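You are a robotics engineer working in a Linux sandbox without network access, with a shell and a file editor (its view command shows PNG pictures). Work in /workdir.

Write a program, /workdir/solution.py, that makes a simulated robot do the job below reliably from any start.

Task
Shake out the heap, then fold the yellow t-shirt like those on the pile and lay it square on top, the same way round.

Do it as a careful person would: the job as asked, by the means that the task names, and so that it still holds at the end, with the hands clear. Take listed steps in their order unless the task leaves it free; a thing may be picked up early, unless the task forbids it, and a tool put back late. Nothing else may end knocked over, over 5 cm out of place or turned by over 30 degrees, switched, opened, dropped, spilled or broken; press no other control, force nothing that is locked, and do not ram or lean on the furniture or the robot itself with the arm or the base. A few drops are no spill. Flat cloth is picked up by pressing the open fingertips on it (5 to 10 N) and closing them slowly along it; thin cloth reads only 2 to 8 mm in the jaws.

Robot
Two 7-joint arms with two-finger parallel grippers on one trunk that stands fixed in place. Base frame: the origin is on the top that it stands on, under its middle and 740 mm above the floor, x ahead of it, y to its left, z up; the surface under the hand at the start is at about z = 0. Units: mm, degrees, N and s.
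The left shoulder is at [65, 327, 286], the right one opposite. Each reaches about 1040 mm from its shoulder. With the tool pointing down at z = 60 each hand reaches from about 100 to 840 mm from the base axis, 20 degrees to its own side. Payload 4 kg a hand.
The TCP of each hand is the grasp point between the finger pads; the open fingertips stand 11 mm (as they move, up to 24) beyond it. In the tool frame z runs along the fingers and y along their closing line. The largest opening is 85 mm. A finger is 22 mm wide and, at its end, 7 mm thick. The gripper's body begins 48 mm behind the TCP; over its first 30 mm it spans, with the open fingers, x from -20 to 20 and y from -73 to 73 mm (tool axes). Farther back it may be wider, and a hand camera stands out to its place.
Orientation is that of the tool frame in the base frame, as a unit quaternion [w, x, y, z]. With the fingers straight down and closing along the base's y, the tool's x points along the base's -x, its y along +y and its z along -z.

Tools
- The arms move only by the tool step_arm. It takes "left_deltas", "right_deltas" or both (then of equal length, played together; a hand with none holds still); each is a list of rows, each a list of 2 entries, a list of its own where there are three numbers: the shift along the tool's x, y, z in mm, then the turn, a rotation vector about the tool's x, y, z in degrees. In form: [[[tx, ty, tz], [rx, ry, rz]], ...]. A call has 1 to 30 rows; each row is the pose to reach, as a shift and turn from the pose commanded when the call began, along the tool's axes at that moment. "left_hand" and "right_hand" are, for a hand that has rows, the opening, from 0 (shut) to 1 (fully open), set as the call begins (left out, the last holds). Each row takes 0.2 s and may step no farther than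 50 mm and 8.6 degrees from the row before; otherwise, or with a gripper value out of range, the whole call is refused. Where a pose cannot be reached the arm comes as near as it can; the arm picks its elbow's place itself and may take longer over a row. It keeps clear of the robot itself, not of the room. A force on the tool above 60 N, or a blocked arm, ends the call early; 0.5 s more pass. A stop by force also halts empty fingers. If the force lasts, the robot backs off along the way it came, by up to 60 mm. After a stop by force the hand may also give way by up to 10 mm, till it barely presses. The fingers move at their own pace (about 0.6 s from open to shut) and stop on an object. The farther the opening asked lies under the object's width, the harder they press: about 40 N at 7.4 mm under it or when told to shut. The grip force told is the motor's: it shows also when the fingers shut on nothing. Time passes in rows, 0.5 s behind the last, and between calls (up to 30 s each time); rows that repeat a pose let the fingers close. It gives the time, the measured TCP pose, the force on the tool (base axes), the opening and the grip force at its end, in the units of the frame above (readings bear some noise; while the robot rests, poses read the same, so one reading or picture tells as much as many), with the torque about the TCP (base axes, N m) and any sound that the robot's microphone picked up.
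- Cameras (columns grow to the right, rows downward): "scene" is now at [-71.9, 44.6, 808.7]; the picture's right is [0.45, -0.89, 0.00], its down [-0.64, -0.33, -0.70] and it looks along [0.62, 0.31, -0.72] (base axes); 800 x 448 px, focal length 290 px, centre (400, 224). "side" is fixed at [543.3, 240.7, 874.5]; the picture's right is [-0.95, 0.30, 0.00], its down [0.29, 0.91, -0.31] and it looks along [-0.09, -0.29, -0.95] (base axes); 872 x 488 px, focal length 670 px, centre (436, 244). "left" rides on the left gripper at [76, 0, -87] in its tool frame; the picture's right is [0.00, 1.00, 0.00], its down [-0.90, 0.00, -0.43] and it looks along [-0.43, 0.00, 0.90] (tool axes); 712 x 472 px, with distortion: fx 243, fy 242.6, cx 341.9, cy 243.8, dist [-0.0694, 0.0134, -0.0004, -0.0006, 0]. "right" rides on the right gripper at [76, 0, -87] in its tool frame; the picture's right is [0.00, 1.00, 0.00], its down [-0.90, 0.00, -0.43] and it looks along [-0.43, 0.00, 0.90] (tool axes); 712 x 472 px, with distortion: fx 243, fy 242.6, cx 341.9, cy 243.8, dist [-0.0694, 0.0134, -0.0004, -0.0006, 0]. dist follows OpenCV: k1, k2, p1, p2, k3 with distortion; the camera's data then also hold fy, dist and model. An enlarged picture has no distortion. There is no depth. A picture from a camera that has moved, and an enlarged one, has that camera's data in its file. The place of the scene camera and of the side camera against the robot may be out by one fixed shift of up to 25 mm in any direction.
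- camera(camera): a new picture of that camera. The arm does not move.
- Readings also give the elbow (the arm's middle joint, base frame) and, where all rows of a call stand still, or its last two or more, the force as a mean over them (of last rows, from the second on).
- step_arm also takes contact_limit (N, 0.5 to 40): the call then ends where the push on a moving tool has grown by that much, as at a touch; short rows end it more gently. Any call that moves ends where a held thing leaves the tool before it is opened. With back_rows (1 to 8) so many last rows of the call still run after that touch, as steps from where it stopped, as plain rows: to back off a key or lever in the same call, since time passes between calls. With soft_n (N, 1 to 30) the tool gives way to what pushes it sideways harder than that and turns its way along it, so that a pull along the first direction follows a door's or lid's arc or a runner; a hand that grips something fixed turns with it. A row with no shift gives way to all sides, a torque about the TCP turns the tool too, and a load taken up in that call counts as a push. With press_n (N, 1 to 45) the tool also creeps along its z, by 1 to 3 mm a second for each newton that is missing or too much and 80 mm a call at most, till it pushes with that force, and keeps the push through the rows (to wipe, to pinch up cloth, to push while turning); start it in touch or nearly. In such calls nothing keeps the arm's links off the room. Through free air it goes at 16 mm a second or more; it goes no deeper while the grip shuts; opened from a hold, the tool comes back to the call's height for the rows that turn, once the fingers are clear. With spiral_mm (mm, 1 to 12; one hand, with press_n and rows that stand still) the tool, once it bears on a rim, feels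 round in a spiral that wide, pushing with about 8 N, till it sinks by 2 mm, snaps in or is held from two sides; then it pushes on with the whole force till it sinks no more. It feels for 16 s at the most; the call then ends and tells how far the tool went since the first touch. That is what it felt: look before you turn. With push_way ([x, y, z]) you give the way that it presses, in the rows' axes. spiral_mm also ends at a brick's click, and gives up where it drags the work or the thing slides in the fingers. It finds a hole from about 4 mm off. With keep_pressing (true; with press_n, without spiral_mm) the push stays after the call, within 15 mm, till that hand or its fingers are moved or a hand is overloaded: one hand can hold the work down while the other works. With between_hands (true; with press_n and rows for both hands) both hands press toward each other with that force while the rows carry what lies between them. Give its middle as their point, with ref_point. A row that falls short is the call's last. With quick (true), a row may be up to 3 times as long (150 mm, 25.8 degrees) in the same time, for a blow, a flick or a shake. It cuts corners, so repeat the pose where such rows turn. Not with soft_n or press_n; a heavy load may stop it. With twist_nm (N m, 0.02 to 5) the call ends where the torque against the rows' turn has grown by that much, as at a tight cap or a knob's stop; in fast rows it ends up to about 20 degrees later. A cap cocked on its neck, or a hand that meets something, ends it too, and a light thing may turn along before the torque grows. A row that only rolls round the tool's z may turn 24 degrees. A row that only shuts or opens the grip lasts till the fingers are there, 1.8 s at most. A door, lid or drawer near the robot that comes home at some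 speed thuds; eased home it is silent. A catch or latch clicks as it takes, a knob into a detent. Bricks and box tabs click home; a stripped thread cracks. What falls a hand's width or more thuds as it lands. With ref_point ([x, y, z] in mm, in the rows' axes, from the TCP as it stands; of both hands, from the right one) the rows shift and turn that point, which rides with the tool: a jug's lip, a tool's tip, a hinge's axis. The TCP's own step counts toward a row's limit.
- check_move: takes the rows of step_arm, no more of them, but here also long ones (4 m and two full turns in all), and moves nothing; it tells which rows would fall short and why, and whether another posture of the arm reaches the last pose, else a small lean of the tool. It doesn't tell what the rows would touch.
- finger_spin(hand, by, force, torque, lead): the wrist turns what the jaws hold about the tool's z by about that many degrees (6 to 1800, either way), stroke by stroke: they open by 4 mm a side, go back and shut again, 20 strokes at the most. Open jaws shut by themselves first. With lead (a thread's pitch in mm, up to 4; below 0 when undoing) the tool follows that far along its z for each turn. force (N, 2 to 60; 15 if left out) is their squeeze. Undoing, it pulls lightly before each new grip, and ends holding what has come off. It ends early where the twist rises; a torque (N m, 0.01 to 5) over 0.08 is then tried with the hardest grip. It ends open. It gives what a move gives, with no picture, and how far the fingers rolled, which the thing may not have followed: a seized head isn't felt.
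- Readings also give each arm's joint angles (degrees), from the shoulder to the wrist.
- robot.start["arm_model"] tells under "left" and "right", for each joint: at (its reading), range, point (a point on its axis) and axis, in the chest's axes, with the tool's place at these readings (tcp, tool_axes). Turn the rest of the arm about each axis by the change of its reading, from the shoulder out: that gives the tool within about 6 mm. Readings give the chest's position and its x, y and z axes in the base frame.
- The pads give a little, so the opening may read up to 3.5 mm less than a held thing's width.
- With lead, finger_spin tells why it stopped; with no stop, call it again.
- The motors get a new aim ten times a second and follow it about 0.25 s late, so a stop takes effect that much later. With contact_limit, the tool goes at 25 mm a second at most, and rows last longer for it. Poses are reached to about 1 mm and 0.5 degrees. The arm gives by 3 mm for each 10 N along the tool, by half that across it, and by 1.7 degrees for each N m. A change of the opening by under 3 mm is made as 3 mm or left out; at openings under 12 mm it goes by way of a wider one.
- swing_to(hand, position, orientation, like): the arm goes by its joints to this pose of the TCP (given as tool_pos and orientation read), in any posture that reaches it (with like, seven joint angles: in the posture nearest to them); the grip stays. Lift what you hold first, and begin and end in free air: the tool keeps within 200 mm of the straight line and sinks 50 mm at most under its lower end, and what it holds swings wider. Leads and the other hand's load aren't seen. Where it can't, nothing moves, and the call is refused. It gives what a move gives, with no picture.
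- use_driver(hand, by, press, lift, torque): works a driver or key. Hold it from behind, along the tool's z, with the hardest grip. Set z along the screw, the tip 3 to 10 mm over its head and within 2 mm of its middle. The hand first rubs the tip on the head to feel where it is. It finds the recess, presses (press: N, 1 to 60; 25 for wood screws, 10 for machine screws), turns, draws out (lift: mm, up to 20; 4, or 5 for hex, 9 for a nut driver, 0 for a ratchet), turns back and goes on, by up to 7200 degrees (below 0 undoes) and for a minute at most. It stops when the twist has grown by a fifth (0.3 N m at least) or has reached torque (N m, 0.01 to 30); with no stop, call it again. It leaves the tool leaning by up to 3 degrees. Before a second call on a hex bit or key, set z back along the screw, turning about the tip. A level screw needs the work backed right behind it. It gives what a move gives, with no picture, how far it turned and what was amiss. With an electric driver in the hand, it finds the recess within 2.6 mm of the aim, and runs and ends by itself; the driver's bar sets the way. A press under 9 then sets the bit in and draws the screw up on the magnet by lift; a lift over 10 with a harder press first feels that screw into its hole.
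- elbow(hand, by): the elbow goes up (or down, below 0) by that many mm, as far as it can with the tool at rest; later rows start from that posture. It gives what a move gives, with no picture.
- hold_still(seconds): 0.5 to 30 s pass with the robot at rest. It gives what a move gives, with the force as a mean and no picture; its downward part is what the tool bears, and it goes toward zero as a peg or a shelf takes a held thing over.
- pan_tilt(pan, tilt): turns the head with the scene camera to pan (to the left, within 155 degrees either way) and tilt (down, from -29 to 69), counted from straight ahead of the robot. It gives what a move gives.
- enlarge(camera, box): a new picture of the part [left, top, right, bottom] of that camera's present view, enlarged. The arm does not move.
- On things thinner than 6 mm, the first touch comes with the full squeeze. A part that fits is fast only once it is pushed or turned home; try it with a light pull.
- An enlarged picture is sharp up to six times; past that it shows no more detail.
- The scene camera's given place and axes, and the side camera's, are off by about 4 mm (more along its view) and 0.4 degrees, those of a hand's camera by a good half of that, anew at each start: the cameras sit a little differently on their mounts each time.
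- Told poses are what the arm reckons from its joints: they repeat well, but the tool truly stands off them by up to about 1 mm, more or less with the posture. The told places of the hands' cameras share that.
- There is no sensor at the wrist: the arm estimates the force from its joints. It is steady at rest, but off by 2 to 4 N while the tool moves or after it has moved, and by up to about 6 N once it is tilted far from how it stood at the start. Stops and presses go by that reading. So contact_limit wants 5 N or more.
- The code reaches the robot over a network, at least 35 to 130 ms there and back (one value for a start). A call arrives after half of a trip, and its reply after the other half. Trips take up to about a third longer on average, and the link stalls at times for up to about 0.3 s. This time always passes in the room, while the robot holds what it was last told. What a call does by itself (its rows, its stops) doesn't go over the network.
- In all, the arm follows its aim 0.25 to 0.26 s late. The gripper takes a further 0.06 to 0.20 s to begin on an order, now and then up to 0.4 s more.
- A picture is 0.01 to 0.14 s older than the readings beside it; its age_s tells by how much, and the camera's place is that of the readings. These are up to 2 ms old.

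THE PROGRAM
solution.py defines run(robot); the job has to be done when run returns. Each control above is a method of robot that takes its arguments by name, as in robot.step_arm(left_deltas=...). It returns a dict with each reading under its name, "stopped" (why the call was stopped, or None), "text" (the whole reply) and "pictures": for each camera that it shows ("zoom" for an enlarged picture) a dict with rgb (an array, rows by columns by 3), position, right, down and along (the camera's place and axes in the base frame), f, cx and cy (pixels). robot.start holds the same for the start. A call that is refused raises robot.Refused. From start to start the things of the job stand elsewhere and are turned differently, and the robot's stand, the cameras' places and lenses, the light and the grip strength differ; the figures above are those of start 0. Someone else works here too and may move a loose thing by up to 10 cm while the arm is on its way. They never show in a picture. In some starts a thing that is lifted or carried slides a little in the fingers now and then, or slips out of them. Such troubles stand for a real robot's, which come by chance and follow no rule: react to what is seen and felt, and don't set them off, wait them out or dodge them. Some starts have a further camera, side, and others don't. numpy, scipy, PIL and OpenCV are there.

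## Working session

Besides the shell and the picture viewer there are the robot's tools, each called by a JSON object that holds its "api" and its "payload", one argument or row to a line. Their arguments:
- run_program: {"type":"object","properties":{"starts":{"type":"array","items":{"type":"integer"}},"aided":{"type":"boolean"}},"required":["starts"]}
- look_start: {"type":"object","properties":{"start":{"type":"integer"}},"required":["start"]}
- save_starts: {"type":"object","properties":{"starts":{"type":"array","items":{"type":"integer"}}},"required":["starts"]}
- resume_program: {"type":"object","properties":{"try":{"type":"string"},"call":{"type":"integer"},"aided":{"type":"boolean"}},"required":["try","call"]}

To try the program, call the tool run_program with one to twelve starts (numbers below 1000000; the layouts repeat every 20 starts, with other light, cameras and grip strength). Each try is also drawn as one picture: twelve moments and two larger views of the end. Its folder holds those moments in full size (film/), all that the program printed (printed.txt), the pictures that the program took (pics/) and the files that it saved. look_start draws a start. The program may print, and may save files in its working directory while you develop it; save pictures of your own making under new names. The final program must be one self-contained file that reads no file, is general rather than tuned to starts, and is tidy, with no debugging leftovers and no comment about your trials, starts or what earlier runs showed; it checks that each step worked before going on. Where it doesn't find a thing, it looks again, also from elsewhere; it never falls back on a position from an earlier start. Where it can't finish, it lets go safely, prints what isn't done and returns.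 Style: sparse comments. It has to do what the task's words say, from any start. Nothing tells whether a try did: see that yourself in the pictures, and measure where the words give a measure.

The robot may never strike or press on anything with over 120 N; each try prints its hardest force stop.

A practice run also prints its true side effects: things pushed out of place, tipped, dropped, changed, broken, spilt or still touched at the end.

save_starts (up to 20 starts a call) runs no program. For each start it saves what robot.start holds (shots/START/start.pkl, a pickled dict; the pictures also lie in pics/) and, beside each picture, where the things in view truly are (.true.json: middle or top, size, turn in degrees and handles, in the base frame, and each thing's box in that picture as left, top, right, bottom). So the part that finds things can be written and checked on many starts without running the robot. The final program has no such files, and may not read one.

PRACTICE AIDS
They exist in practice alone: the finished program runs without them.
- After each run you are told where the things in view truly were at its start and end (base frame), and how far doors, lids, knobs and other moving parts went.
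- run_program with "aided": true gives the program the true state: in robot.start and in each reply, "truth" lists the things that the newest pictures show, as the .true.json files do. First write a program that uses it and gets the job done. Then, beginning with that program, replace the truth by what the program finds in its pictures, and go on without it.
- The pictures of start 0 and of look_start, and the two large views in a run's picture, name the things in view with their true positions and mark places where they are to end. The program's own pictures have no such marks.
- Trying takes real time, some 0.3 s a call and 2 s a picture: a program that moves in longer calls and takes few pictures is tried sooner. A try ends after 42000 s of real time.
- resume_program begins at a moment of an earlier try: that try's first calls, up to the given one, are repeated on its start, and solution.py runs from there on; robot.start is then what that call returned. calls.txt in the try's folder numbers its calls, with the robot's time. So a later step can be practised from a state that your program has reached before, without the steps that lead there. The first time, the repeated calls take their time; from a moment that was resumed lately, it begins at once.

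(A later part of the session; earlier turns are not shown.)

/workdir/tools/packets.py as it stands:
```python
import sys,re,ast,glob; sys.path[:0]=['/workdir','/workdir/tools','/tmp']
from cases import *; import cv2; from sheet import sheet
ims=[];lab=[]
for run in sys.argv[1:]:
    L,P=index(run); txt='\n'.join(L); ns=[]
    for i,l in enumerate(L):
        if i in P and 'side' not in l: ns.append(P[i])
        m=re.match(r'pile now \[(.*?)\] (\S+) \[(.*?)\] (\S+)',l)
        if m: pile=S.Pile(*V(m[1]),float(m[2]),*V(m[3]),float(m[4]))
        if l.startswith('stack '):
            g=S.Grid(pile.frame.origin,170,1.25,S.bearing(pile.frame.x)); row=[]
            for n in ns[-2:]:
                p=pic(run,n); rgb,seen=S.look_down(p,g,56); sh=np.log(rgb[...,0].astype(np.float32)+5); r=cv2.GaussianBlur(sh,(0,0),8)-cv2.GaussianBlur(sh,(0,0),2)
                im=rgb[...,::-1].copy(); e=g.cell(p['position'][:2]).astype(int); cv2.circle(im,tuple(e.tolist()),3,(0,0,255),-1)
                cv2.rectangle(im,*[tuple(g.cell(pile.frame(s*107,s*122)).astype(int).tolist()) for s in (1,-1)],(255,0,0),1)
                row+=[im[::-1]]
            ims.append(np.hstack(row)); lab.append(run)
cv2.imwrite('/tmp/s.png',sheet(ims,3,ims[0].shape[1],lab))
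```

```bash
cd /workdir; for r in runs/020_*; do echo "$r $(grep -E '^stack|LOST' $r/log.txt | cut -c1-90 | tr '\n' ';') $(tail -1 $r/calls.txt | cut -c1-40)"; done; python tools/packets.py $(ls runs | grep ^020_)
```

```text
runs/020_start302 stack [-1. -0.] 0.7 [208. 234.] 68.0 mark [ -5. -38.] out 8; 191 314.5 s step_arm
runs/020_start303 stack [-2. -1.] -0.8 [207. 228.] 66.0 mark [-14. -49.] out 9; 142 253.2 s step_arm
runs/020_start304 LOST the cloth could not be pinched;stack [ -7. -11.] 1.3 [211. 232.] 72.0 mark [  8. -53.] out 7; 236 369.2 s step_arm
runs/020_start307 stack [-7.  7.] -3.5 [213. 244.] 54.0 mark [ -5. -40.] out 10; 143 245.4 s step_arm
runs/020_start308 stack [-8. -3.] 1.8 [204. 234.] 64.0 mark [ 14. -46.] out 12; 144 244.9 s step_arm
runs/020_start309 stack [-2. -2.] -1.0 [210. 248.] 60.0 mark [ -5. -44.] out 5; 144 239.6 s step_arm
runs/020_start311 stack [-5. -7.] -1.1 [207. 241.] 60.0 mark [ -8. -50.] out 11; 145 245.7 s step_arm
runs/020_start312 stack [-6.  0.] -1.3 [215. 242.] 64.0 mark [ -6. -50.] out 9; 181 306.4 s step_arm
runs/020_start313 stack [-1.  4.] -0.4 [210. 236.] 68.0 mark [ -8. -54.] out 6; 150 266.2 s step_arm
runs/020_start314 stack [ 2. -1.] 1.2 [215. 246.] 58.0 mark [-10. -38.] out 11; 144 242.0 s step_arm
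runs/020_start315 stack [-6.  4.] -0.3 [216. 245.] 60.0 mark [-12. -39.] out 15; 145 252.1 s step_arm
runs/020_start319  265 462.8 s step_arm
```

View /tmp/s.png

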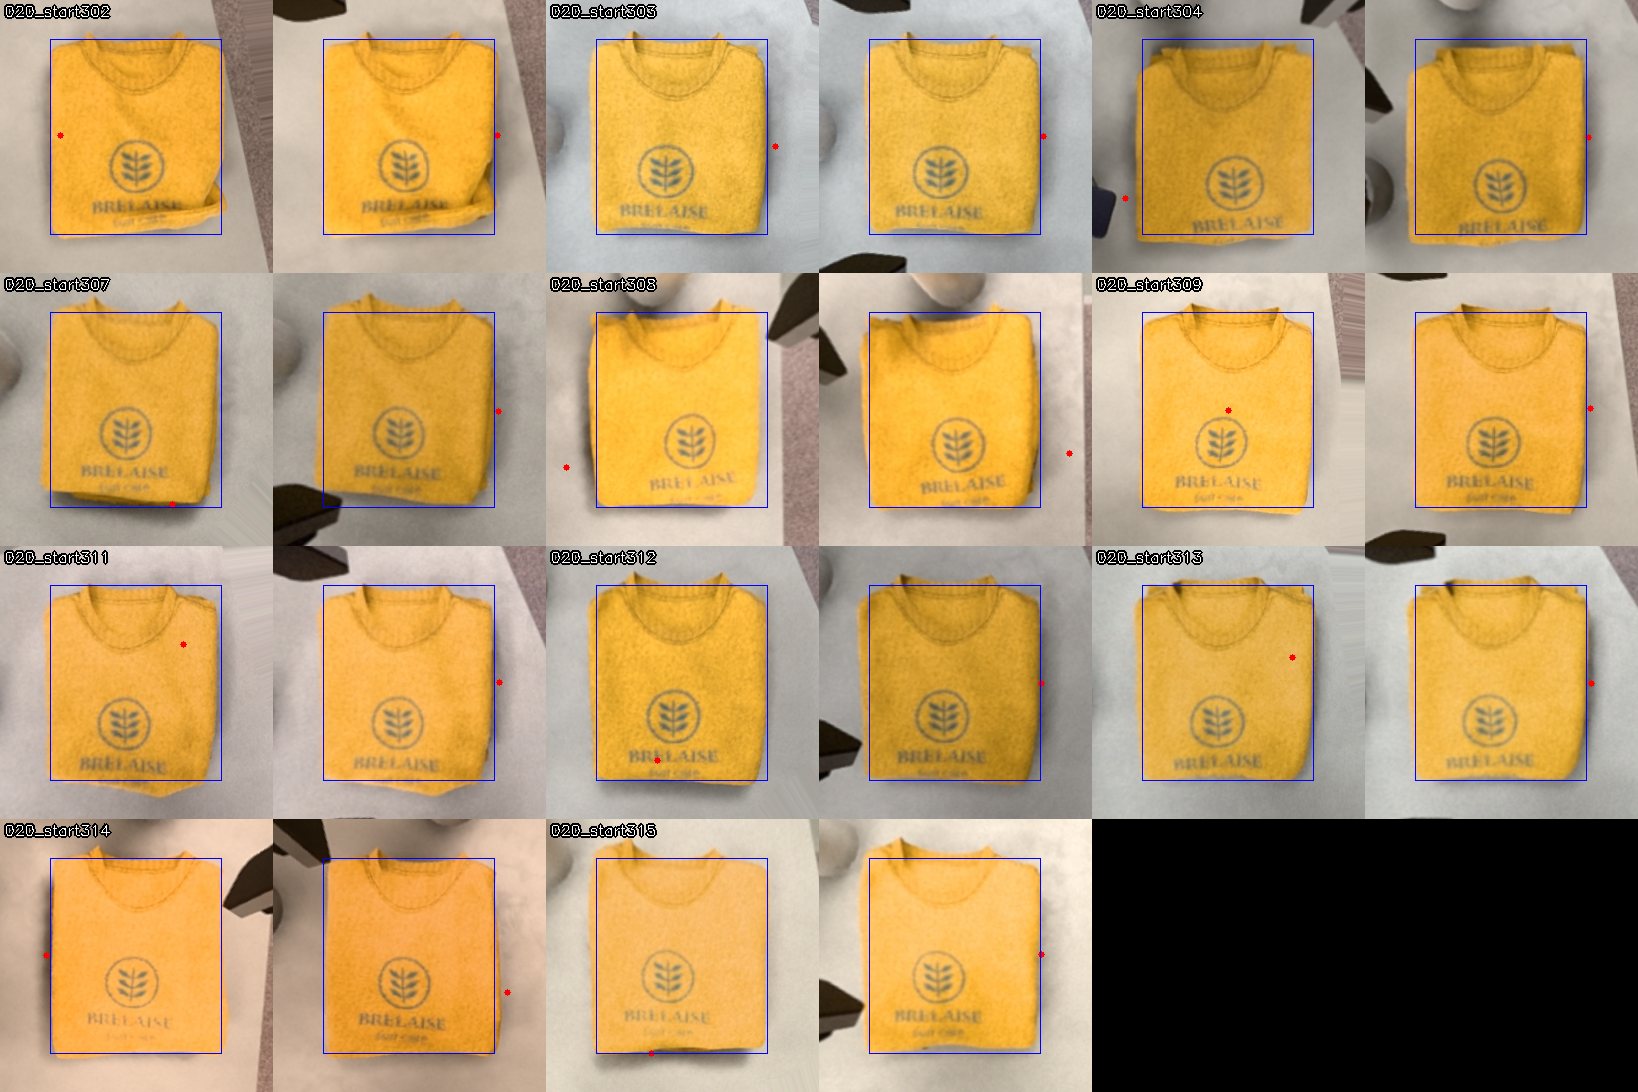

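```bash
cd /workdir; for r in 020_start319 020_start302 020_start304 020_start312; do echo == $r; grep -v '^  #' runs/$r/log.txt | grep -v -E "sight|ink |neck|letters" | sed 's/array//g; s/  */ /g' | cut -c1-250; done; python tools/looks.py /tmp/s.png r=2.2 h=420 cols=4 020_start319 020_start304
```

```text
== 020_start319
pile [291. 558.] 121 [198. 225.] 38.0 table [814. 470. 500. 332.] 45.0
felt [293. 558. 41.] [-1. 0. -2.]
plan tail left right 0.0 [590. 380.] -140
plan tail right left 0.5 [490. 280.] -130
plan tail left right 0.0 [190. 50.] 40
plan ends right 5.1 [370. 340.] -20 1.0
span 506
shirt fit 0.88 [159. 37.] [-141. 421.] up True [155. 21.]e [-141. 421.]right
 pairs
plan tail left right 0.5 [ 260. -130.] 85
plan ends right 5.6 [370. 340.] -20 1.0
span 503
shirt fit 0.96 [243. 367.] [-159. 19.] up False [-200. 387.] [-245. 361.] [245. 361.]e [-159. 19.]right
 pairs 14.7[-200. 387.][-159. 19.]1 16.8[245. 361.][-245. 361.]1 22.6[245. 361.][-200. 387.]1 25.2[-245. 361.][-159. 19.]1
span 401
shirt fit 0.94 [-200. 387.] [-159. 19.] up True [200. 387.]
 waist [0.0, 0.0, 0.68, 0.0, 0.0, 0.48]
 pairs
plan tail left right 0.1 [ 250. -100.] 70
plan ends left 17.2 [590. 260.] -175 -1.0
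span 509
shirt fit 0.93 [195. 394.] [-159. 19.] up True [-200. 387.] [-245. 361.] [195. 394.]left
 pairs 12.3[195. 394.][-200. 387.]1 13.6[195. 394.][-245. 361.]1
span 401
shirt fit 0.93 [195. 394.] [-200. 387.] up True [-155. 75.] [245. 361.]e [-245. 361.]e
 waist [0.01, 0.0, 0.0, 1.0, 0.26, 0.0]
 halve 0.2 7.1 14.7
span 280
pile now [289. 561.] 121.3 [197. 222.] 42.0
 halved [622. 197.] 148 length 242 skew -27.0 mark 65.0 [0.0, 0.067, 0.0, 0.125, 0.127]
 pairs
plan tail left right 0.2 [310. 520.] -85
plan tail right left 2.0 [460. 300.] -125
plan tail left right 0.1 [170. 130.] 25
plan ends right 8.4 [390. 340.] -15 1.0
span 471
== 020_start302
pile [354. 572.] 125 [199. 227.] 40 table [814. 422. 552. 382.] 45.0
felt [355. 572. 41.] [ 0. -0. -0.]
plan tail left right 0.0 [650. 300.] -155
plan tail right left 0.3 [580. 190.] -145
plan tail left right 0.0 [230. -30.] 45
plan ends right 0.7 [280. 140.] -5 1.0
span 530
shirt fit 0.82 [171. 406.] [-159. 43.] up True [-159. 43.]right
 pairs
plan tail right right 0.4 [560. 220.] -140
plan tail right left 0.6 [460. 300.] -125
plan tail left right 0.0 [240. -50.] 50
plan ends right 1.5 [250. 150.] -10 1.0
span 469
shirt fit 0.97 [219. 379.] [-243. 352.] up True [155. 21.] [155. 75.] [-155. 75.] [245. 361.]e [-243. 352.]right
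 waist [0.0, 0.0, 1.0, 0.98, 0.0, 0.0]
 halve 0.0 6.1 12.0
span 280
pile now [351. 577.] 123.0 [202. 225.] 40.0
 halved [641. 178.] 149 length 257 skew 3.000000000000001 mark 70.0 [0.0, 0.0, 0.0, 0.006, 0.019]
 stack 16.6 side 1 gap 42 mast [236, 111, 236, 114] [421. 190. 0. -31. 4. -3.] [566. 102. 0. -31. -15. 9.] | [431. 717. 256. -57. 4. -7.] [507. 557. 256. -45. 45. 55.] | [237. 591. 61. -57. 4. -7.] [332. 443. 61. -55. 1. 21.]
 kinks left (([-5., -8., -8., -8., -8., -8., -8.]), ([-0., -0., -0., -0., -0., -0.])) (([17., 17., 17., 17., 17., 17., 17.]), ([36., 41., 67., 42., 18., 13.])) z 215.0
stack [-1. -0.] 0.7 [208. 234.] 68.0 mark [ -5. -38.] out 8
== 020_start304
pile [187. 132.] 105 [194. 221.] 42.0 table [460. 274. 616. 526.] 45.0
felt [186. 132. 40.] [2. 1. 3.]
plan tail right right 0.1 [ 220. -390.] 60
plan tail right left 0.6 [500. 170.] -115
plan tail left right 9.2 [ 430. -300.] 95
plan ends right 8.4 [ 320. -100.] 0 1.0
span 530
shirt fit 0.96 [159. 37.] [-141. 421.] up False [155. 21.]e [-141. 421.]right
 pairs
LOST the cloth could not be pinched
plan tail right right 0.5 [ 480. -470.] 125
plan tail right left 1.0 [580. 120.] -125
plan tail left right 9.6 [ 390. -300.] 90
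plan ends right 11.3 [320. -40.] -10 1.0
span 530
shirt fit 0.96 [129. 19.] [-213. 382.] up False [200. 387.] [245. 361.] [155. 21.]e [-213. 382.]right
 pairs 13.0[200. 387.][-213. 382.]1 17.9[245. 361.][-213. 382.]1 30.8[155. 21.][200. 387.]1
span 445
shirt fit 0.93 [200. 387.] [-213. 382.] up True [155. 21.] [155. 75.] [-245. 361.]e
 waist [0.0, 0.0, 0.66, 0.72, 0.02, 0.0]
 halve 0.0 37.7 28.9
span 280
pile now [183. 131.] 105.4 [200. 226.] 38.0
 halved [ 468. -211.] 139 length 238 skew -9.0 mark 54.0 [0.0, 0.0, 0.0, 0.038, 0.037]
 stack 42.7 side -1 gap 24 mast [79, 13, 232, 145] [390. -5. 0. -41. 4. -3.] [ 521. -119. 0. -41. -5. 5.] | [ 50. 180. 283. -75. 2. -8.] [ 98. 7. 283. -75. -2. 7.] | [248. 234. 60. -74. -13. -12.] [294. 61. 60. -75. -2. 7.]
 kinks left (([-5., -8., -8., -8., 6., -8., -8.]), ([ -0., -0., -0., -1., -22., -16.])) (([7., 7., 7., 7., 7., 7., 7.]), ([-0., -0., -0., -0., -0., -0.])) z 242.99999999999997
stack [ -7. -11.] 1.3 [211. 232.] 72.0 mark [ 8. -53.] out 7
== 020_start312
pile [334. 279.] 115 [201. 226.] 36.0 table [662. 272. 640. 530.] 45.0
felt [335. 279. 40.] [-1. 1. 0.]
plan tail right right 0.0 [680. 0.] -170
plan tail right left 0.1 [640. 110.] -155
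plan tail left right 0.0 [ 290. -190.] 45
plan ends right 0.8 [ 260. -130.] 15 1.0
span 491
shirt fit 0.94 [159. 61.] [-141. 421.] up True [155. 21.]e [-141. 421.]right
 pairs
plan tail left right 0.9 [ 370. -250.] 65
plan ends right 2.1 [ 260. -130.] 15 1.0
span 530
shirt fit 0.94 [159. 37.] [-213. 382.] up False [200. 387.] [245. 361.] [155. 21.]e [-213. 382.]right
 pairs 3.1[200. 387.][-213. 382.]1
span 467
shirt fit 0.92 [200. 387.] [-213. 382.] up True [155. 21.] [155. 75.] [245. 361.]e [-245. 361.]e
 waist [0.0, 0.0, 1.0, 0.36, 0.0, 0.0]
 halve 0.1 1.8 5.1
span 280
pile now [334. 280.] 112.2 [204. 227.] 34.0
 halved [ 499. -164.] 131 length 242 skew 6.0 mark 62.0 [0.0, 0.0, 0.0, 0.031, 0.038]
 stack 8.0 side 1 gap 34 mast [236, 183, 236, 154] [293. -86. 0. -49. 3. -4.] [ 407. -217. 0. -49. -5. 5.] | [435. 409. 256. -68. 3. -7.] [500. 241. 256. -67. 7. 11.] | [224. 322. 60. -66. -16. -15.] [289. 155. 60. -68. -3. 6.]
 kinks left (([-5., -8., -8., -8., -8., -8., -8.]), ([ -0., -0., -0., -0., -13., -21.])) (([7., 7., 7., 7., 7., 7., 7.]), ([-0., -0., 11., -0., -0., -0.])) z 215.0
stack [-6. 0.] -1.3 [215. 242.] 64.0 mark [ -6. -50.] out 9
```

View /tmp/s.png

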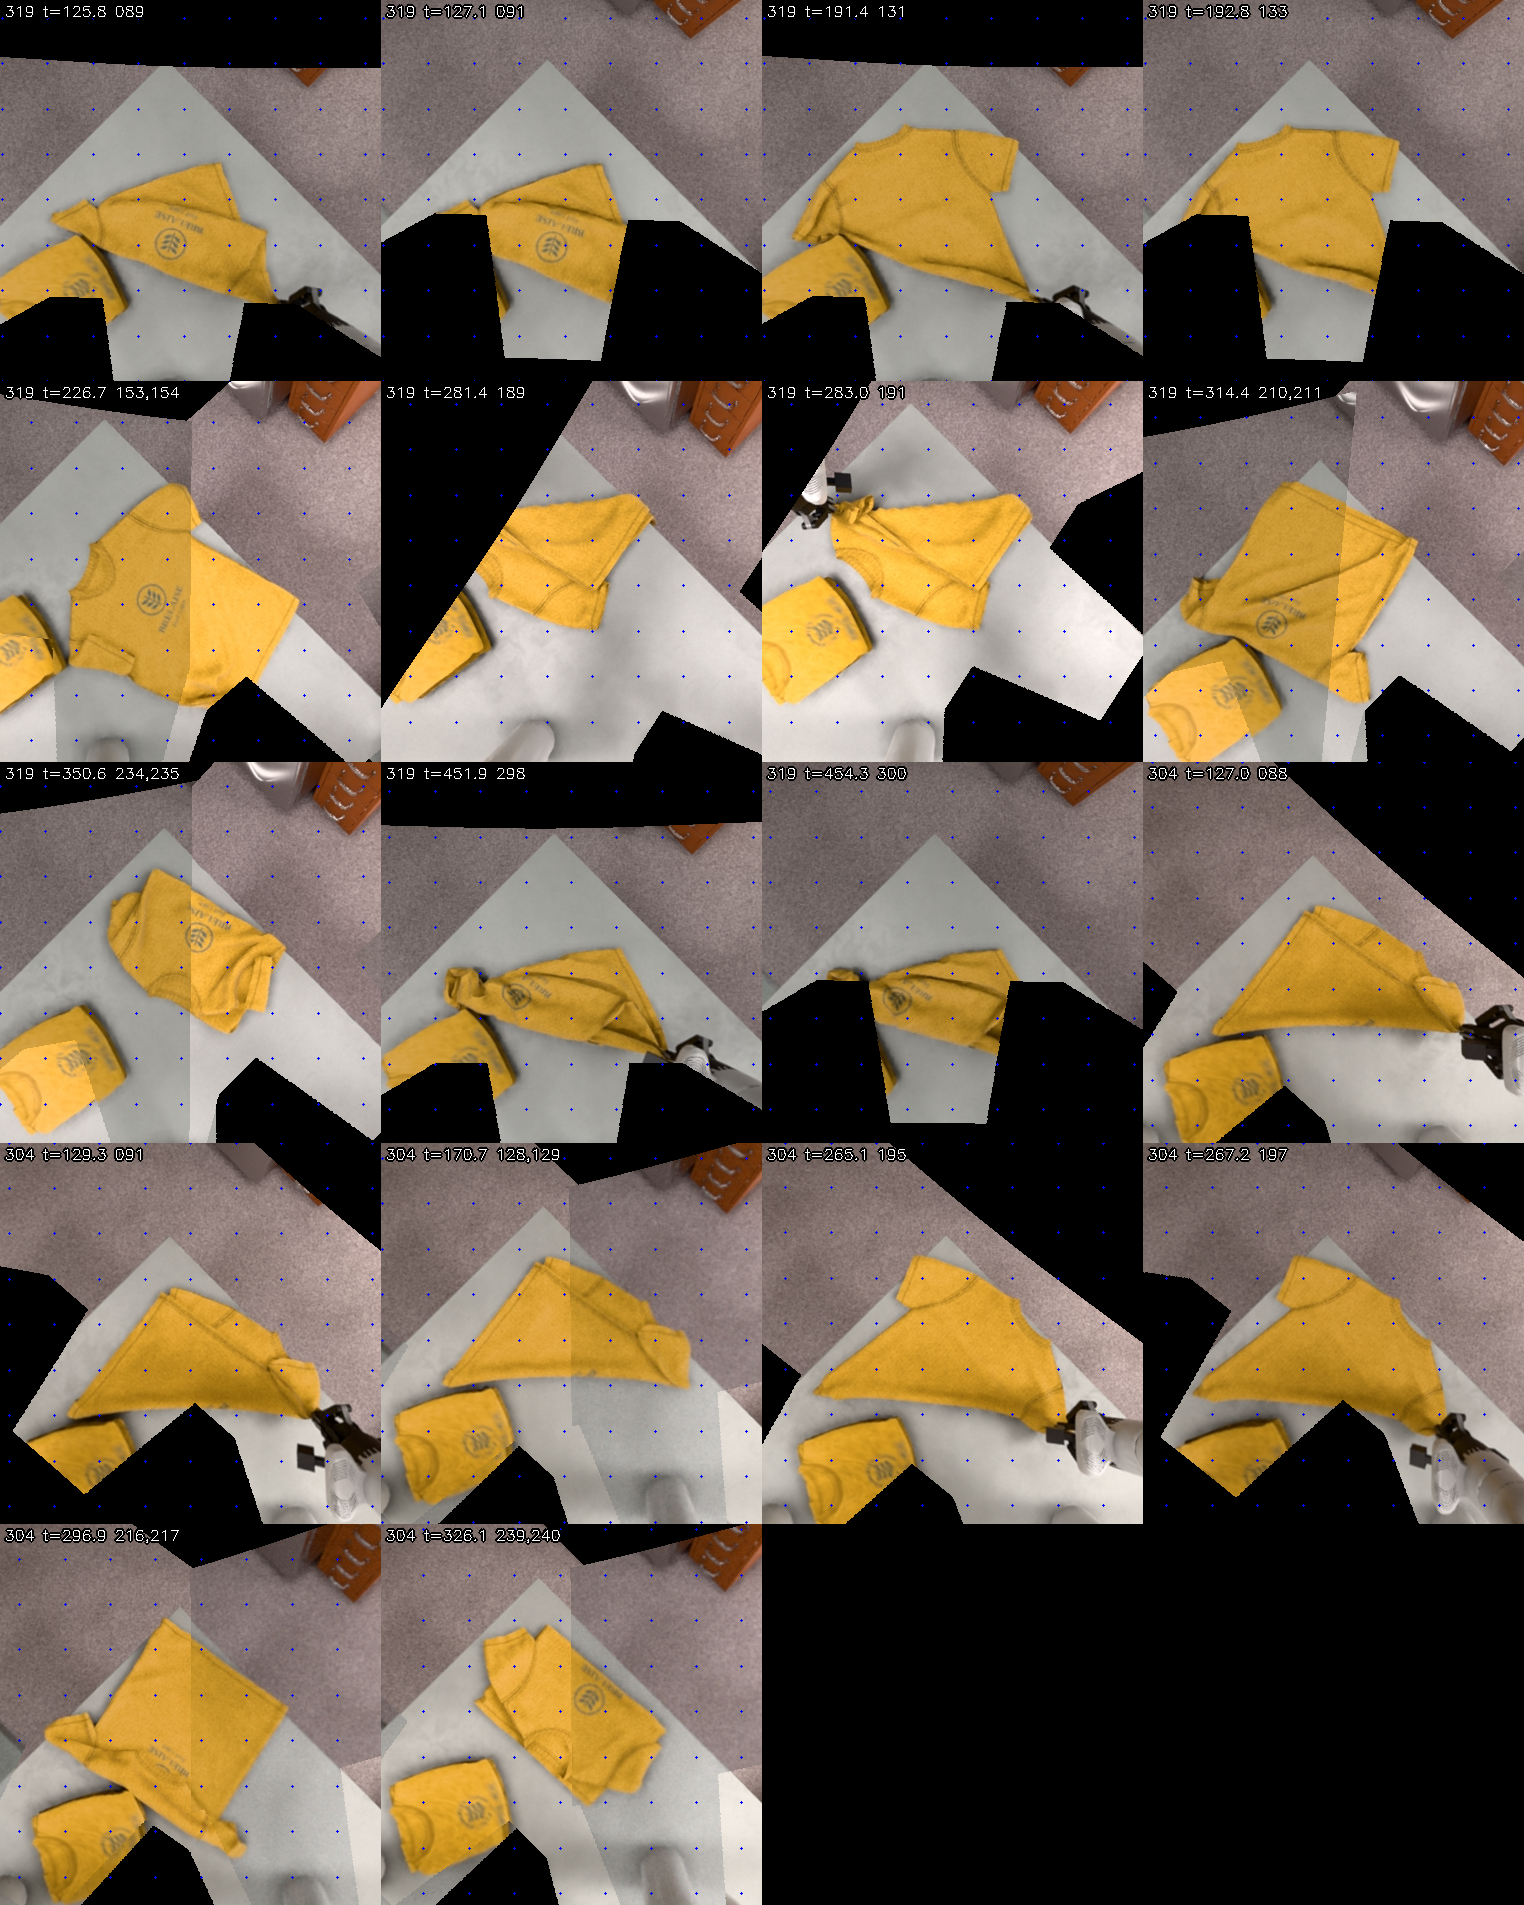

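```bash
cd /workdir; cat tools/tuckfilm.py; python tools/tuckfilm.py /tmp/s.png 020_start302 020_start309 020_start308 020_start304 020_start311; awk '/   stack 16/,0' runs/020_start302/log.txt | cut -c1-250 | head -32
```

```text
"tuckfilm.py out run...: the pictures taken during the last stack, cropped round the pile"
import sys,re,glob,cv2,numpy as np; sys.path[:0]=['/workdir','/workdir/tools']
import solution as S; from tops import pic; from sheet import sheet
ims=[];lab=[]
for a in sys.argv[2:]:
    L=open(f'/workdir/runs/{a}/log.txt').read()
    m=re.findall(r'\npile (?:now )?\[\s*(\S+)\s+(\S+)\]',L)[-1]
    fs=sorted(glob.glob(f'/workdir/runs/{a}/pics/*.png'))
    for f,z,R in zip([fs[i] for i in (-8,-6,-4,-3,-1)],(200,120,55,55,55),(260,240,200,200,190)):
        c=S.vec(float(m[0]),float(m[1]),z)
        p=pic(a,f.split('/')[-1][:3]); u,v=S.project(p,c); r=R*p['f']/((c-p['position'])@p['along']); k=190/r
        if z==55 and R==200 and 'side' not in f and 'scene' not in f: ims.append(cv2.resize(p['rgb'][...,::-1],(380,340)))
        else: ims.append(cv2.warpAffine(p['rgb'][...,::-1],np.array([[k,0,190-k*u],[0,k,170-k*v]]),(380,340),flags=cv2.INTER_CUBIC))
        lab.append(a[9:]+' '+p['name'])
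cv2.imwrite(sys.argv[1],sheet(ims,5,380,lab))
   stack 16.6 side 1 gap 42 mast [236, 111, 236, 114] [421. 190.   0. -31.   4.  -3.] [566. 102.   0. -31. -15.   9.] | [431. 717. 256. -57.   4.  -7.] [507. 557. 256. -45.  45.  55.] | [237. 591.  61. -57.   4.  -7.] [332. 443.  61. -55.   1.  21.]
   kinks left (array([-5., -8., -8., -8., -8., -8., -8.]), array([-0., -0., -0., -0., -0., -0.])) (array([17., 17., 17., 17., 17., 17., 17.]), array([36., 41., 67., 42., 18., 13.])) z 215.0
  #159 t=266.8 stack/pinch 7 L[420. 192. 223.] F[-2.  1. -0.] w37.6 q[ 40.  13.  24. 110.  -7.  54.  18.] R[571.  96. 223.] F[0. 0. 0.] w37.6 q[ 35.  59.  13.  28. -27.  97. -62.]  
  #160 t=267.7 settle/raise_elbow elbow L[420. 192. 223.] F[-2.  1. -0.] w37.6 q[ 40.  12.  24. 110.  -8.  54.  19.]  NOTE ['left hand out of reach, approached as far as the arm can: row 1']
  #161 t=269.2 stack/pinch 5 L[419. 193.  31.] F[-0. -0.  0.] w37.6 q[ 29.  35.  12. 123. -24.  19.  34.] R[572.  98.  30.] F[1. 1. 1.] w37.6 q[ 36.  72.  14.  35. -29.  83. -56.]  
  #162 t=270.2 stack/pinch 2 L[420. 190.  28.] F[-2.  0.  2.] w38.0 q[ 28.  36.  11. 123. -24.  18.  35.] R[572.  98.  29.] F[ 0. -1.  6.] w38.0 q[ 36.  72.  14.  36. -29.  82. -56.]  
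  #163 t=271.5 stack/pinch 3 L[420. 190.  29.] F[0. 0. 8.] w4.8 q[ 28.  35.  11. 124. -24.  18.  35.] R[572. 100.  30.] F[2. 2. 7.] w5.5 q[ 37.  72.  14.  35. -28.  83. -57.]  
  #164 t=273.0 stack/pinch 1 L[418. 192.  32.] F[ 0.  0. -0.] w4.4 q[ 29.  35.  12. 123. -24.  19.  34.] R[571.  96.  32.] F[1. 2. 0.] w4.8 q[ 36.  72.  14.  35. -28.  84. -56.]  
  #165 t=277.8 advance/stack 21 L[217. 584. 448.] F[ 1. -2. -2.] w4.4 q[ 34. -15.  79.  82.   7. 103. 103.] R[297. 414. 444.] F[ 1.  3. -2.] w4.4 q[  85.   43.   29.   33.  -14.   67. -121.]  
  #166 camera side
  #167 camera left
  #168 t=279.2 stack/raise_elbow elbow L[218. 583. 448.] F[-0. -2. -0.] w4.4 q[ 30. -10.  82.  82.   3. 102. 109.]  NOTE ['left hand out of reach, approached as far as the arm can: row 1']
  #169 t=280.1 stack/raise_elbow elbow R[298. 414. 444.] F[ 1.  4. -3.] w4.4 q[  84.   43.   29.   33.  -14.   67. -121.]  NOTE ['right hand out of reach, approached as far as the arm can: row 1']
  #170 t=283.6 advance/stack 15 L[430. 720. 279.] F[-0. -4. -1.] w4.4 q[100. -44. 121.  66.  29.  88.  86.] R[491. 541. 265.] F[ 1.  4. -6.] w4.0 q[  80.   69.   40.   40.  -14.    9. -121.]  
  #171 camera side
  #172 camera left
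  #173 t=286.6 advance/stack 11 L[236. 594.  85.] F[ 1. -3. -0.] w4.4 q[ 74. -38. 124. 126.  38.  40.  82.] R[334. 434.  84.] F[ 0.  4. -2.] w4.0 q[  71.   69.   14.   33.  -23.   59. -115.]  
  #174 camera side
  #175 camera left
  #176 t=288.8 stack/release 1 L[234. 594.  84.] F[-1. -0. -0.] w28.3 q[ 74. -38. 124. 126.  38.  40.  82.] R[330. 433.  80.] F[ 2.  0. -2.] w27.9 q[  71.   70.   14.   30.  -23.   62. -116.]  
  #177 t=290.3 stack/release 5 L[183. 620. 176.] F[ 0.  0. -1.] w28.3 q[ 53. -30. 108. 119.  26.  57.  99.] R[334. 374. 173.] F[ 1.  1. -3.] w27.9 q[  70.   55.   14.   48.  -22.   59. -111.]  
  #178 t=294.5 stack/pat 14 R[ 430. -503.  351.] F[-0. -0. -1.] w27.9 q[ 2. 14. 37. 84. -9. 84.  9.]  
  #179 t=297.9 stack/pat 14 L[329. 462. 145.] F[-0.  0. -0.] w31.2 q[115. -17. 138. 128.  17.  41. -22.]  
  #180 t=299.9 stack/pat 4 L[329. 461.  79.] F[-0. -0.  2.] w28.3 q[125. -26. 149. 132.  28.  28. -32.]  
  #181 t=301.4 stack/pat 2 L[328. 462. 144.] F[-1.  1. -1.] w31.2 q[116. -16. 139. 128.  16.  40. -22.]  
  #182 t=303.3 stack/pat 3 L[467. 550. 146.] F[-1.  1. -0.] w31.2 q[125. -35. 143.  98.  25.  55. -24.]  
  #183 t=305.1 stack/pat 4 L[465. 550.  79.] F[1. 1. 1.] w27.2 q[128. -41. 148. 102.  29.  46. -28.]  
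  #184 t=307.4 stack/pat 2 L[466. 551. 143.] F[-1. -0.  0.] w30.4 q[125. -35. 144.  99.  24.  54. -23.]  
  #185 t=308.9 stacked/view_pile 1 R[ 432. -504.  354.] F[ 0.  2. -2.] w27.9 q[ 2. 15. 37. 83. -9. 85. 10.]  
  #186 t=310.7 stacked/view_pile 5 L[228. 486. 364.] F[-1.  1.  0.] w85.1 q[ 99.  23. 163. 112. -10.  80.  22.]  
  #187 camera left
  #188 t=312.1 stacked/view_pile 3 L[400. 602. 363.] F[-2.  0. -0.] w85.1 q[103.  -9. 138.  90.   7.  72.  -4.]  
```

View /tmp/s.png

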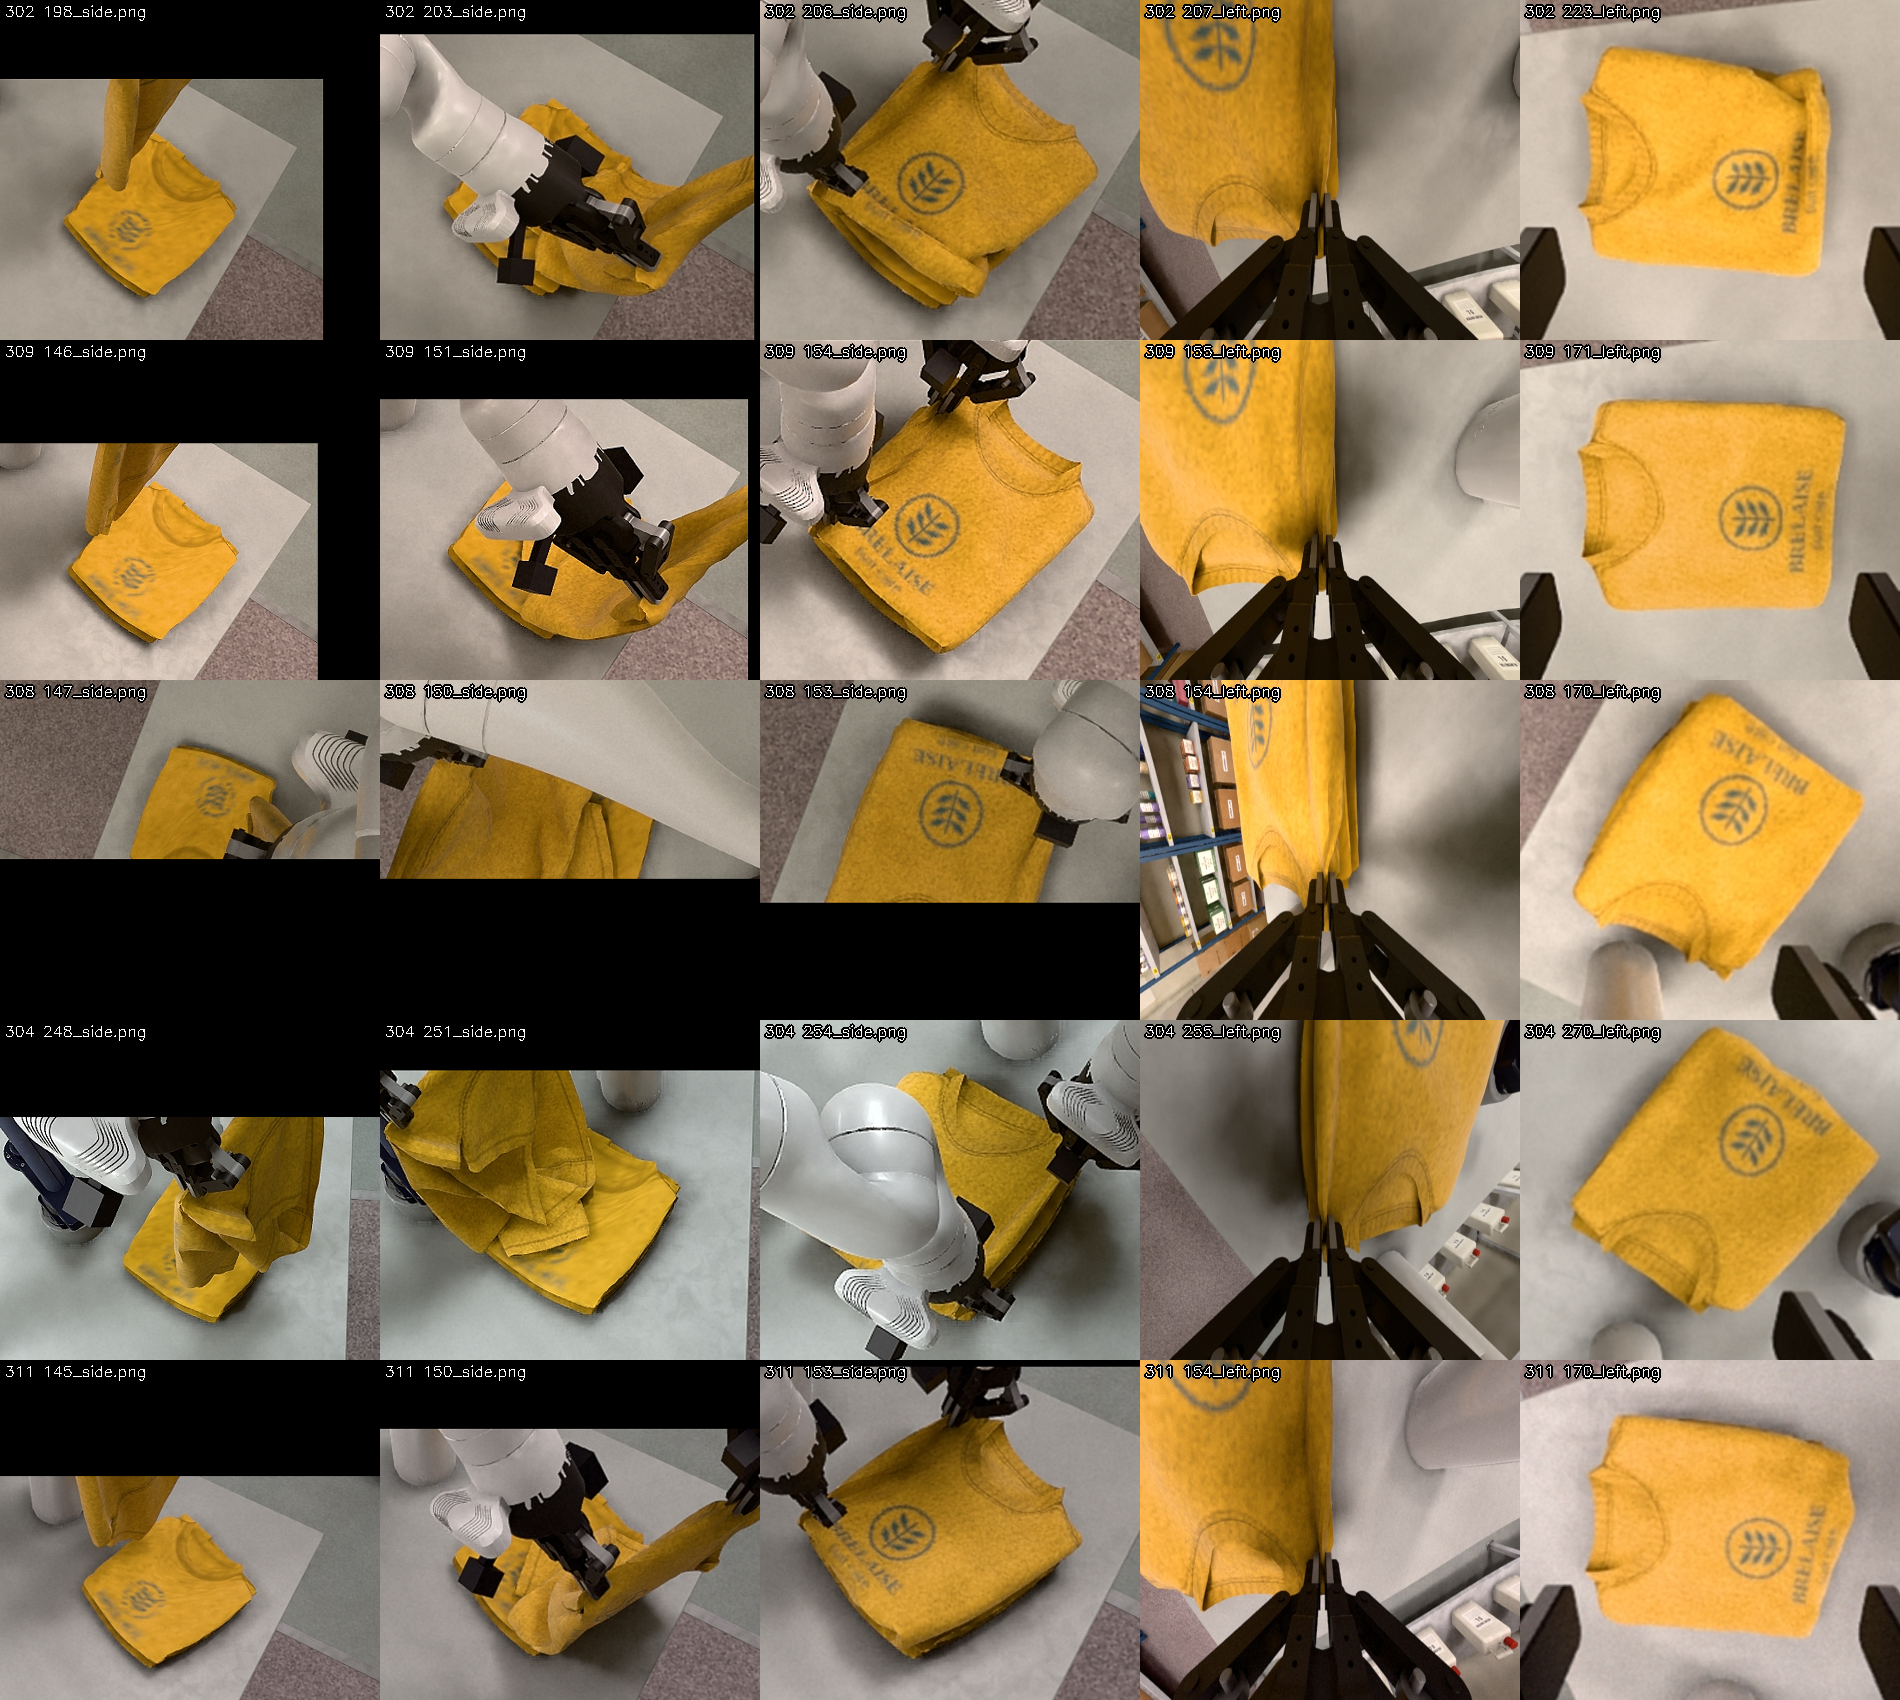

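```bash
cd /workdir; for r in runs/020_*; do echo -n "${r#runs/020_start} "; grep -E "halved|   stack|kinks" $r/log.txt | tail -3 | sed 's/array//g; s/\.,/,/g; s/  */ /g' | sed 's/\] \[[^|]*|.*//' | tr '\n' ' ' | cut -c1-380; echo; done; cat tools/heights.py | head -40
```

```text
302  halved [641. 178.] 149 length 257 skew 3.000000000000001 mark 70.0 [0.0, 0.0, 0.0, 0.006, 0.019]  stack 16.6 side 1 gap 42 mast [236, 111, 236, 114  kinks left (([-5, -8, -8, -8, -8, -8, -8.]), ([-0, -0, -0, -0, -0, -0.])) (([17, 17, 17, 17, 17, 17, 17.]), ([36, 41, 67, 42, 18, 13.])) z 215.0 

303  halved [609. 107.] 145 length 244 skew 15.0 mark 57.0 [0.0, 0.0, 0.0, 0.028, 0.036]  stack 14.4 side 1 gap 23 mast [236, 117, 236, 102  kinks left (([-5, -5, -8, -8, -8, -8, -8.]), ([ 6, -0, -0, -0, -8, -16.])) (([7, 7, 7, 7, 7, 7, 7.]), ([16, 14, 30, 9, -0, -0.])) z 215.0 

304  halved [ 468. -211.] 139 length 238 skew -9.0 mark 54.0 [0.0, 0.0, 0.0, 0.038, 0.037]  stack 42.7 side -1 gap 24 mast [79, 13, 232, 145  kinks left (([-5, -8, -8, -8, 6, -8, -8.]), ([ -0, -0, -0, -1, -22, -16.])) (([7, 7, 7, 7, 7, 7, 7.]), ([-0, -0, -0, -0, -0, -0.])) z 242.99999999999997 

307  halved [581. 23.] 129 length 243 skew 3.0 mark 59.0 [0.0, 0.0, 0.0, 0.044, 0.044]  stack 19.4 side 1 gap 34 mast [236, 137, 236, 126  kinks left (([-5, -8, -8, -8, -8, -8, -8.]), ([ -0, -0, -0, -0, -16, -24.])) (([7, 7, 7, 7, 7, 7, 7.]), ([10, 12, 29, 9, -0, -0.])) z 214.99999999999997 

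308  halved [ 470. -218.] 130 length 239 skew -9.0 mark 57.0 [0.0, 0.0, 0.0, 0.003, 0.021]  stack 21.5 side 1 gap 16 mast [194, 185, 10, 93  kinks left (([-5, -8, -8, -8, -8, -8, -8.]), ([ -0, -0, -0, -20, 44, 36.])) (([17, 17, 17, 17, 17, 17, 17.]), ([-0, -0, -0, -0, -0, -0.])) z 214.99999999999997 

309  halved [620. 135.] 145 length 251 skew 12.0 mark 66.0 [0.0, 0.0, 0.0, 0.032, 0.035]  stack 12.5 side 1 gap 34 mast [236, 101, 236, 105  kinks left (([-5, -8, -8, -8, -8, -8, -8.]), ([-0, -0, -0, -0, -0, -0.])) (([7, 7, 7, 7, 7, 7, 7.]), ([32, 36, 58, 36, 13, 7.])) z 215.0 

311  halved [595. 70.] 145 length 242 skew 6.0 mark 54.0 [0.0, 0.0, 0.0, 0.0, 0.012]  stack 12.4 side 1 gap 37 mast [236, 129, 236, 110  kinks left (([-5, -8, -8, -8, -8, -8, -8.]), ([ 2, -0, -0, -0, -0, -5.])) (([17, 17, 17, 17, 17, 17, 17.]), ([14, 12, 28, 8, -0, -0.])) z 215.0 

312  halved [ 499. -164.] 131 length 242 skew 6.0 mark 62.0 [0.0, 0.0, 0.0, 0.031, 0.038]  stack 8.0 side 1 gap 34 mast [236, 183, 236, 154  kinks left (([-5, -8, -8, -8, -8, -8, -8.]), ([ -0, -0, -0, -0, -13, -21.])) (([7, 7, 7, 7, 7, 7, 7.]), ([-0, -0, 11, -0, -0, -0.])) z 215.0 

313  halved [586. 19.] 127 length 242 skew 9.0 mark 54.0 [0.0, 0.0, 0.0, 0.0, 0.004]  stack 11.1 side 1 gap 47 mast [236, 155, 236, 115  kinks left (([-5, -8, -8, -8, -8, -8, -8.]), ([ 4, -0, -0, -0, -1, -8.])) (([17, 17, 17, 17, 17, 17, 17.]), ([ 4, -0, 16, -0, -0, -0.])) z 215.0 

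314  halved [ 491. -198.] 131 length 254 skew 9.0 mark 69.0 [0.0, 0.0, 0.0, 0.003, 0.016]  stack 26.1 side -1 gap 23 mast [33, 173, 236, 195  kinks left (([-5, -8, -8, -8, -8, 15, -8.]), ([ -0, -0, -0, 7, -2, -39.])) (([17, 17, 17, 17, 17, 17, 17.]), ([ 6, -0, -0, -0, -0, -0.])) z 243.0 

315  halved [ 534. -103.] 129 length 257 skew 12.0 mark 67.0 [0.0, 0.0, 0.05, 0.0, 0.007]  stack 15.8 side 1 gap 34 mast [236, 166, 236, 152  kinks left (([-5, -8, -8, -8, -8, -8, -8.]), ([ -0, -0, -0, -0, -20, -29.])) (([7, 7, 7, 7, 7, 7, 7.]), ([ 2, 1, 20, -0, -0, -0.])) z 215.0 

319  halved [622. 197.] 148 length 242 skew -27.0 mark 65.0 [0.0, 0.067, 0.0, 0.125, 0.127] 

"heights.py out run[:n1,n2]...: stereo height maps of the packets"
import sys,re,glob,cv2,numpy as np; sys.path[:0]=['/workdir','/workdir/tools']
import solution as S; from tops import pic; from sheet import sheet
from scipy import ndimage as ndi
def relief(pics,g,zs=np.arange(30,110,2.)):
    cost=[]
    for z in zs:
        L=[np.log(S.sample(p,g.at(z))[0][...,:2].astype(np.float32).mean(2)+5) for p in pics]
        a,b=[cv2.GaussianBlur(l,(0,0),.8)-cv2.GaussianBlur(l,(0,0),5) for l in L]
        B=lambda x:cv2.GaussianBlur(x,(0,0),5)
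        cost.append(B(a*b)/np.sqrt(B(a*a)*B(b*b)+1e-12))
    c=ndi.gaussian_filter(np.array(cost),(1,2,2))
    return zs[c.argmax(0)],c.max(0)
if __name__=='__main__':
  ims=[];lab=[]
  for a in sys.argv[2:]:
    L=open(f'/workdir/runs/{a}/log.txt').read()
    m=re.findall(r'\npile now \[\s*(\S+)\s+(\S+)\] (\S+)',L)[-1]
    fs=sorted(glob.glob(f'/workdir/runs/{a}/pics/*.png'))[-2:]
    pics=[pic(a,f.split('/')[-1][:3]) for f in fs]
    g=S.Grid((float(m[0]),float(m[1])),150,1.5,float(m[2])-90)
    h,c=relief(pics,g)
    im=cv2.applyColorMap(np.clip((h-40)*5,0,255).astype(np.uint8),cv2.COLORMAP_TURBO); im[c<.3]//=4
    rgb=S.sample(pics[0],g.at(62))[0][...,::-1]
    core=(np.abs(g.xy-g.centre)@np.eye(2)).max(-1)<1e9; loc=(g.xy-g.centre)@g.axes.T; core=(np.abs(loc)<(90,100)).all(-1)
    tz=re.findall(r'\] \S+ (\S+) C',L)[-1]
    ims.append(np.hstack([rgb[::-1],im[::-1]])); lab.append(f"{a[9:]} top {tz} {np.percentile(h[core&(c>.3)],[10,50,90]).astype(int)}")
  cv2.imwrite(sys.argv[1],sheet(ims,4,402,lab))
```

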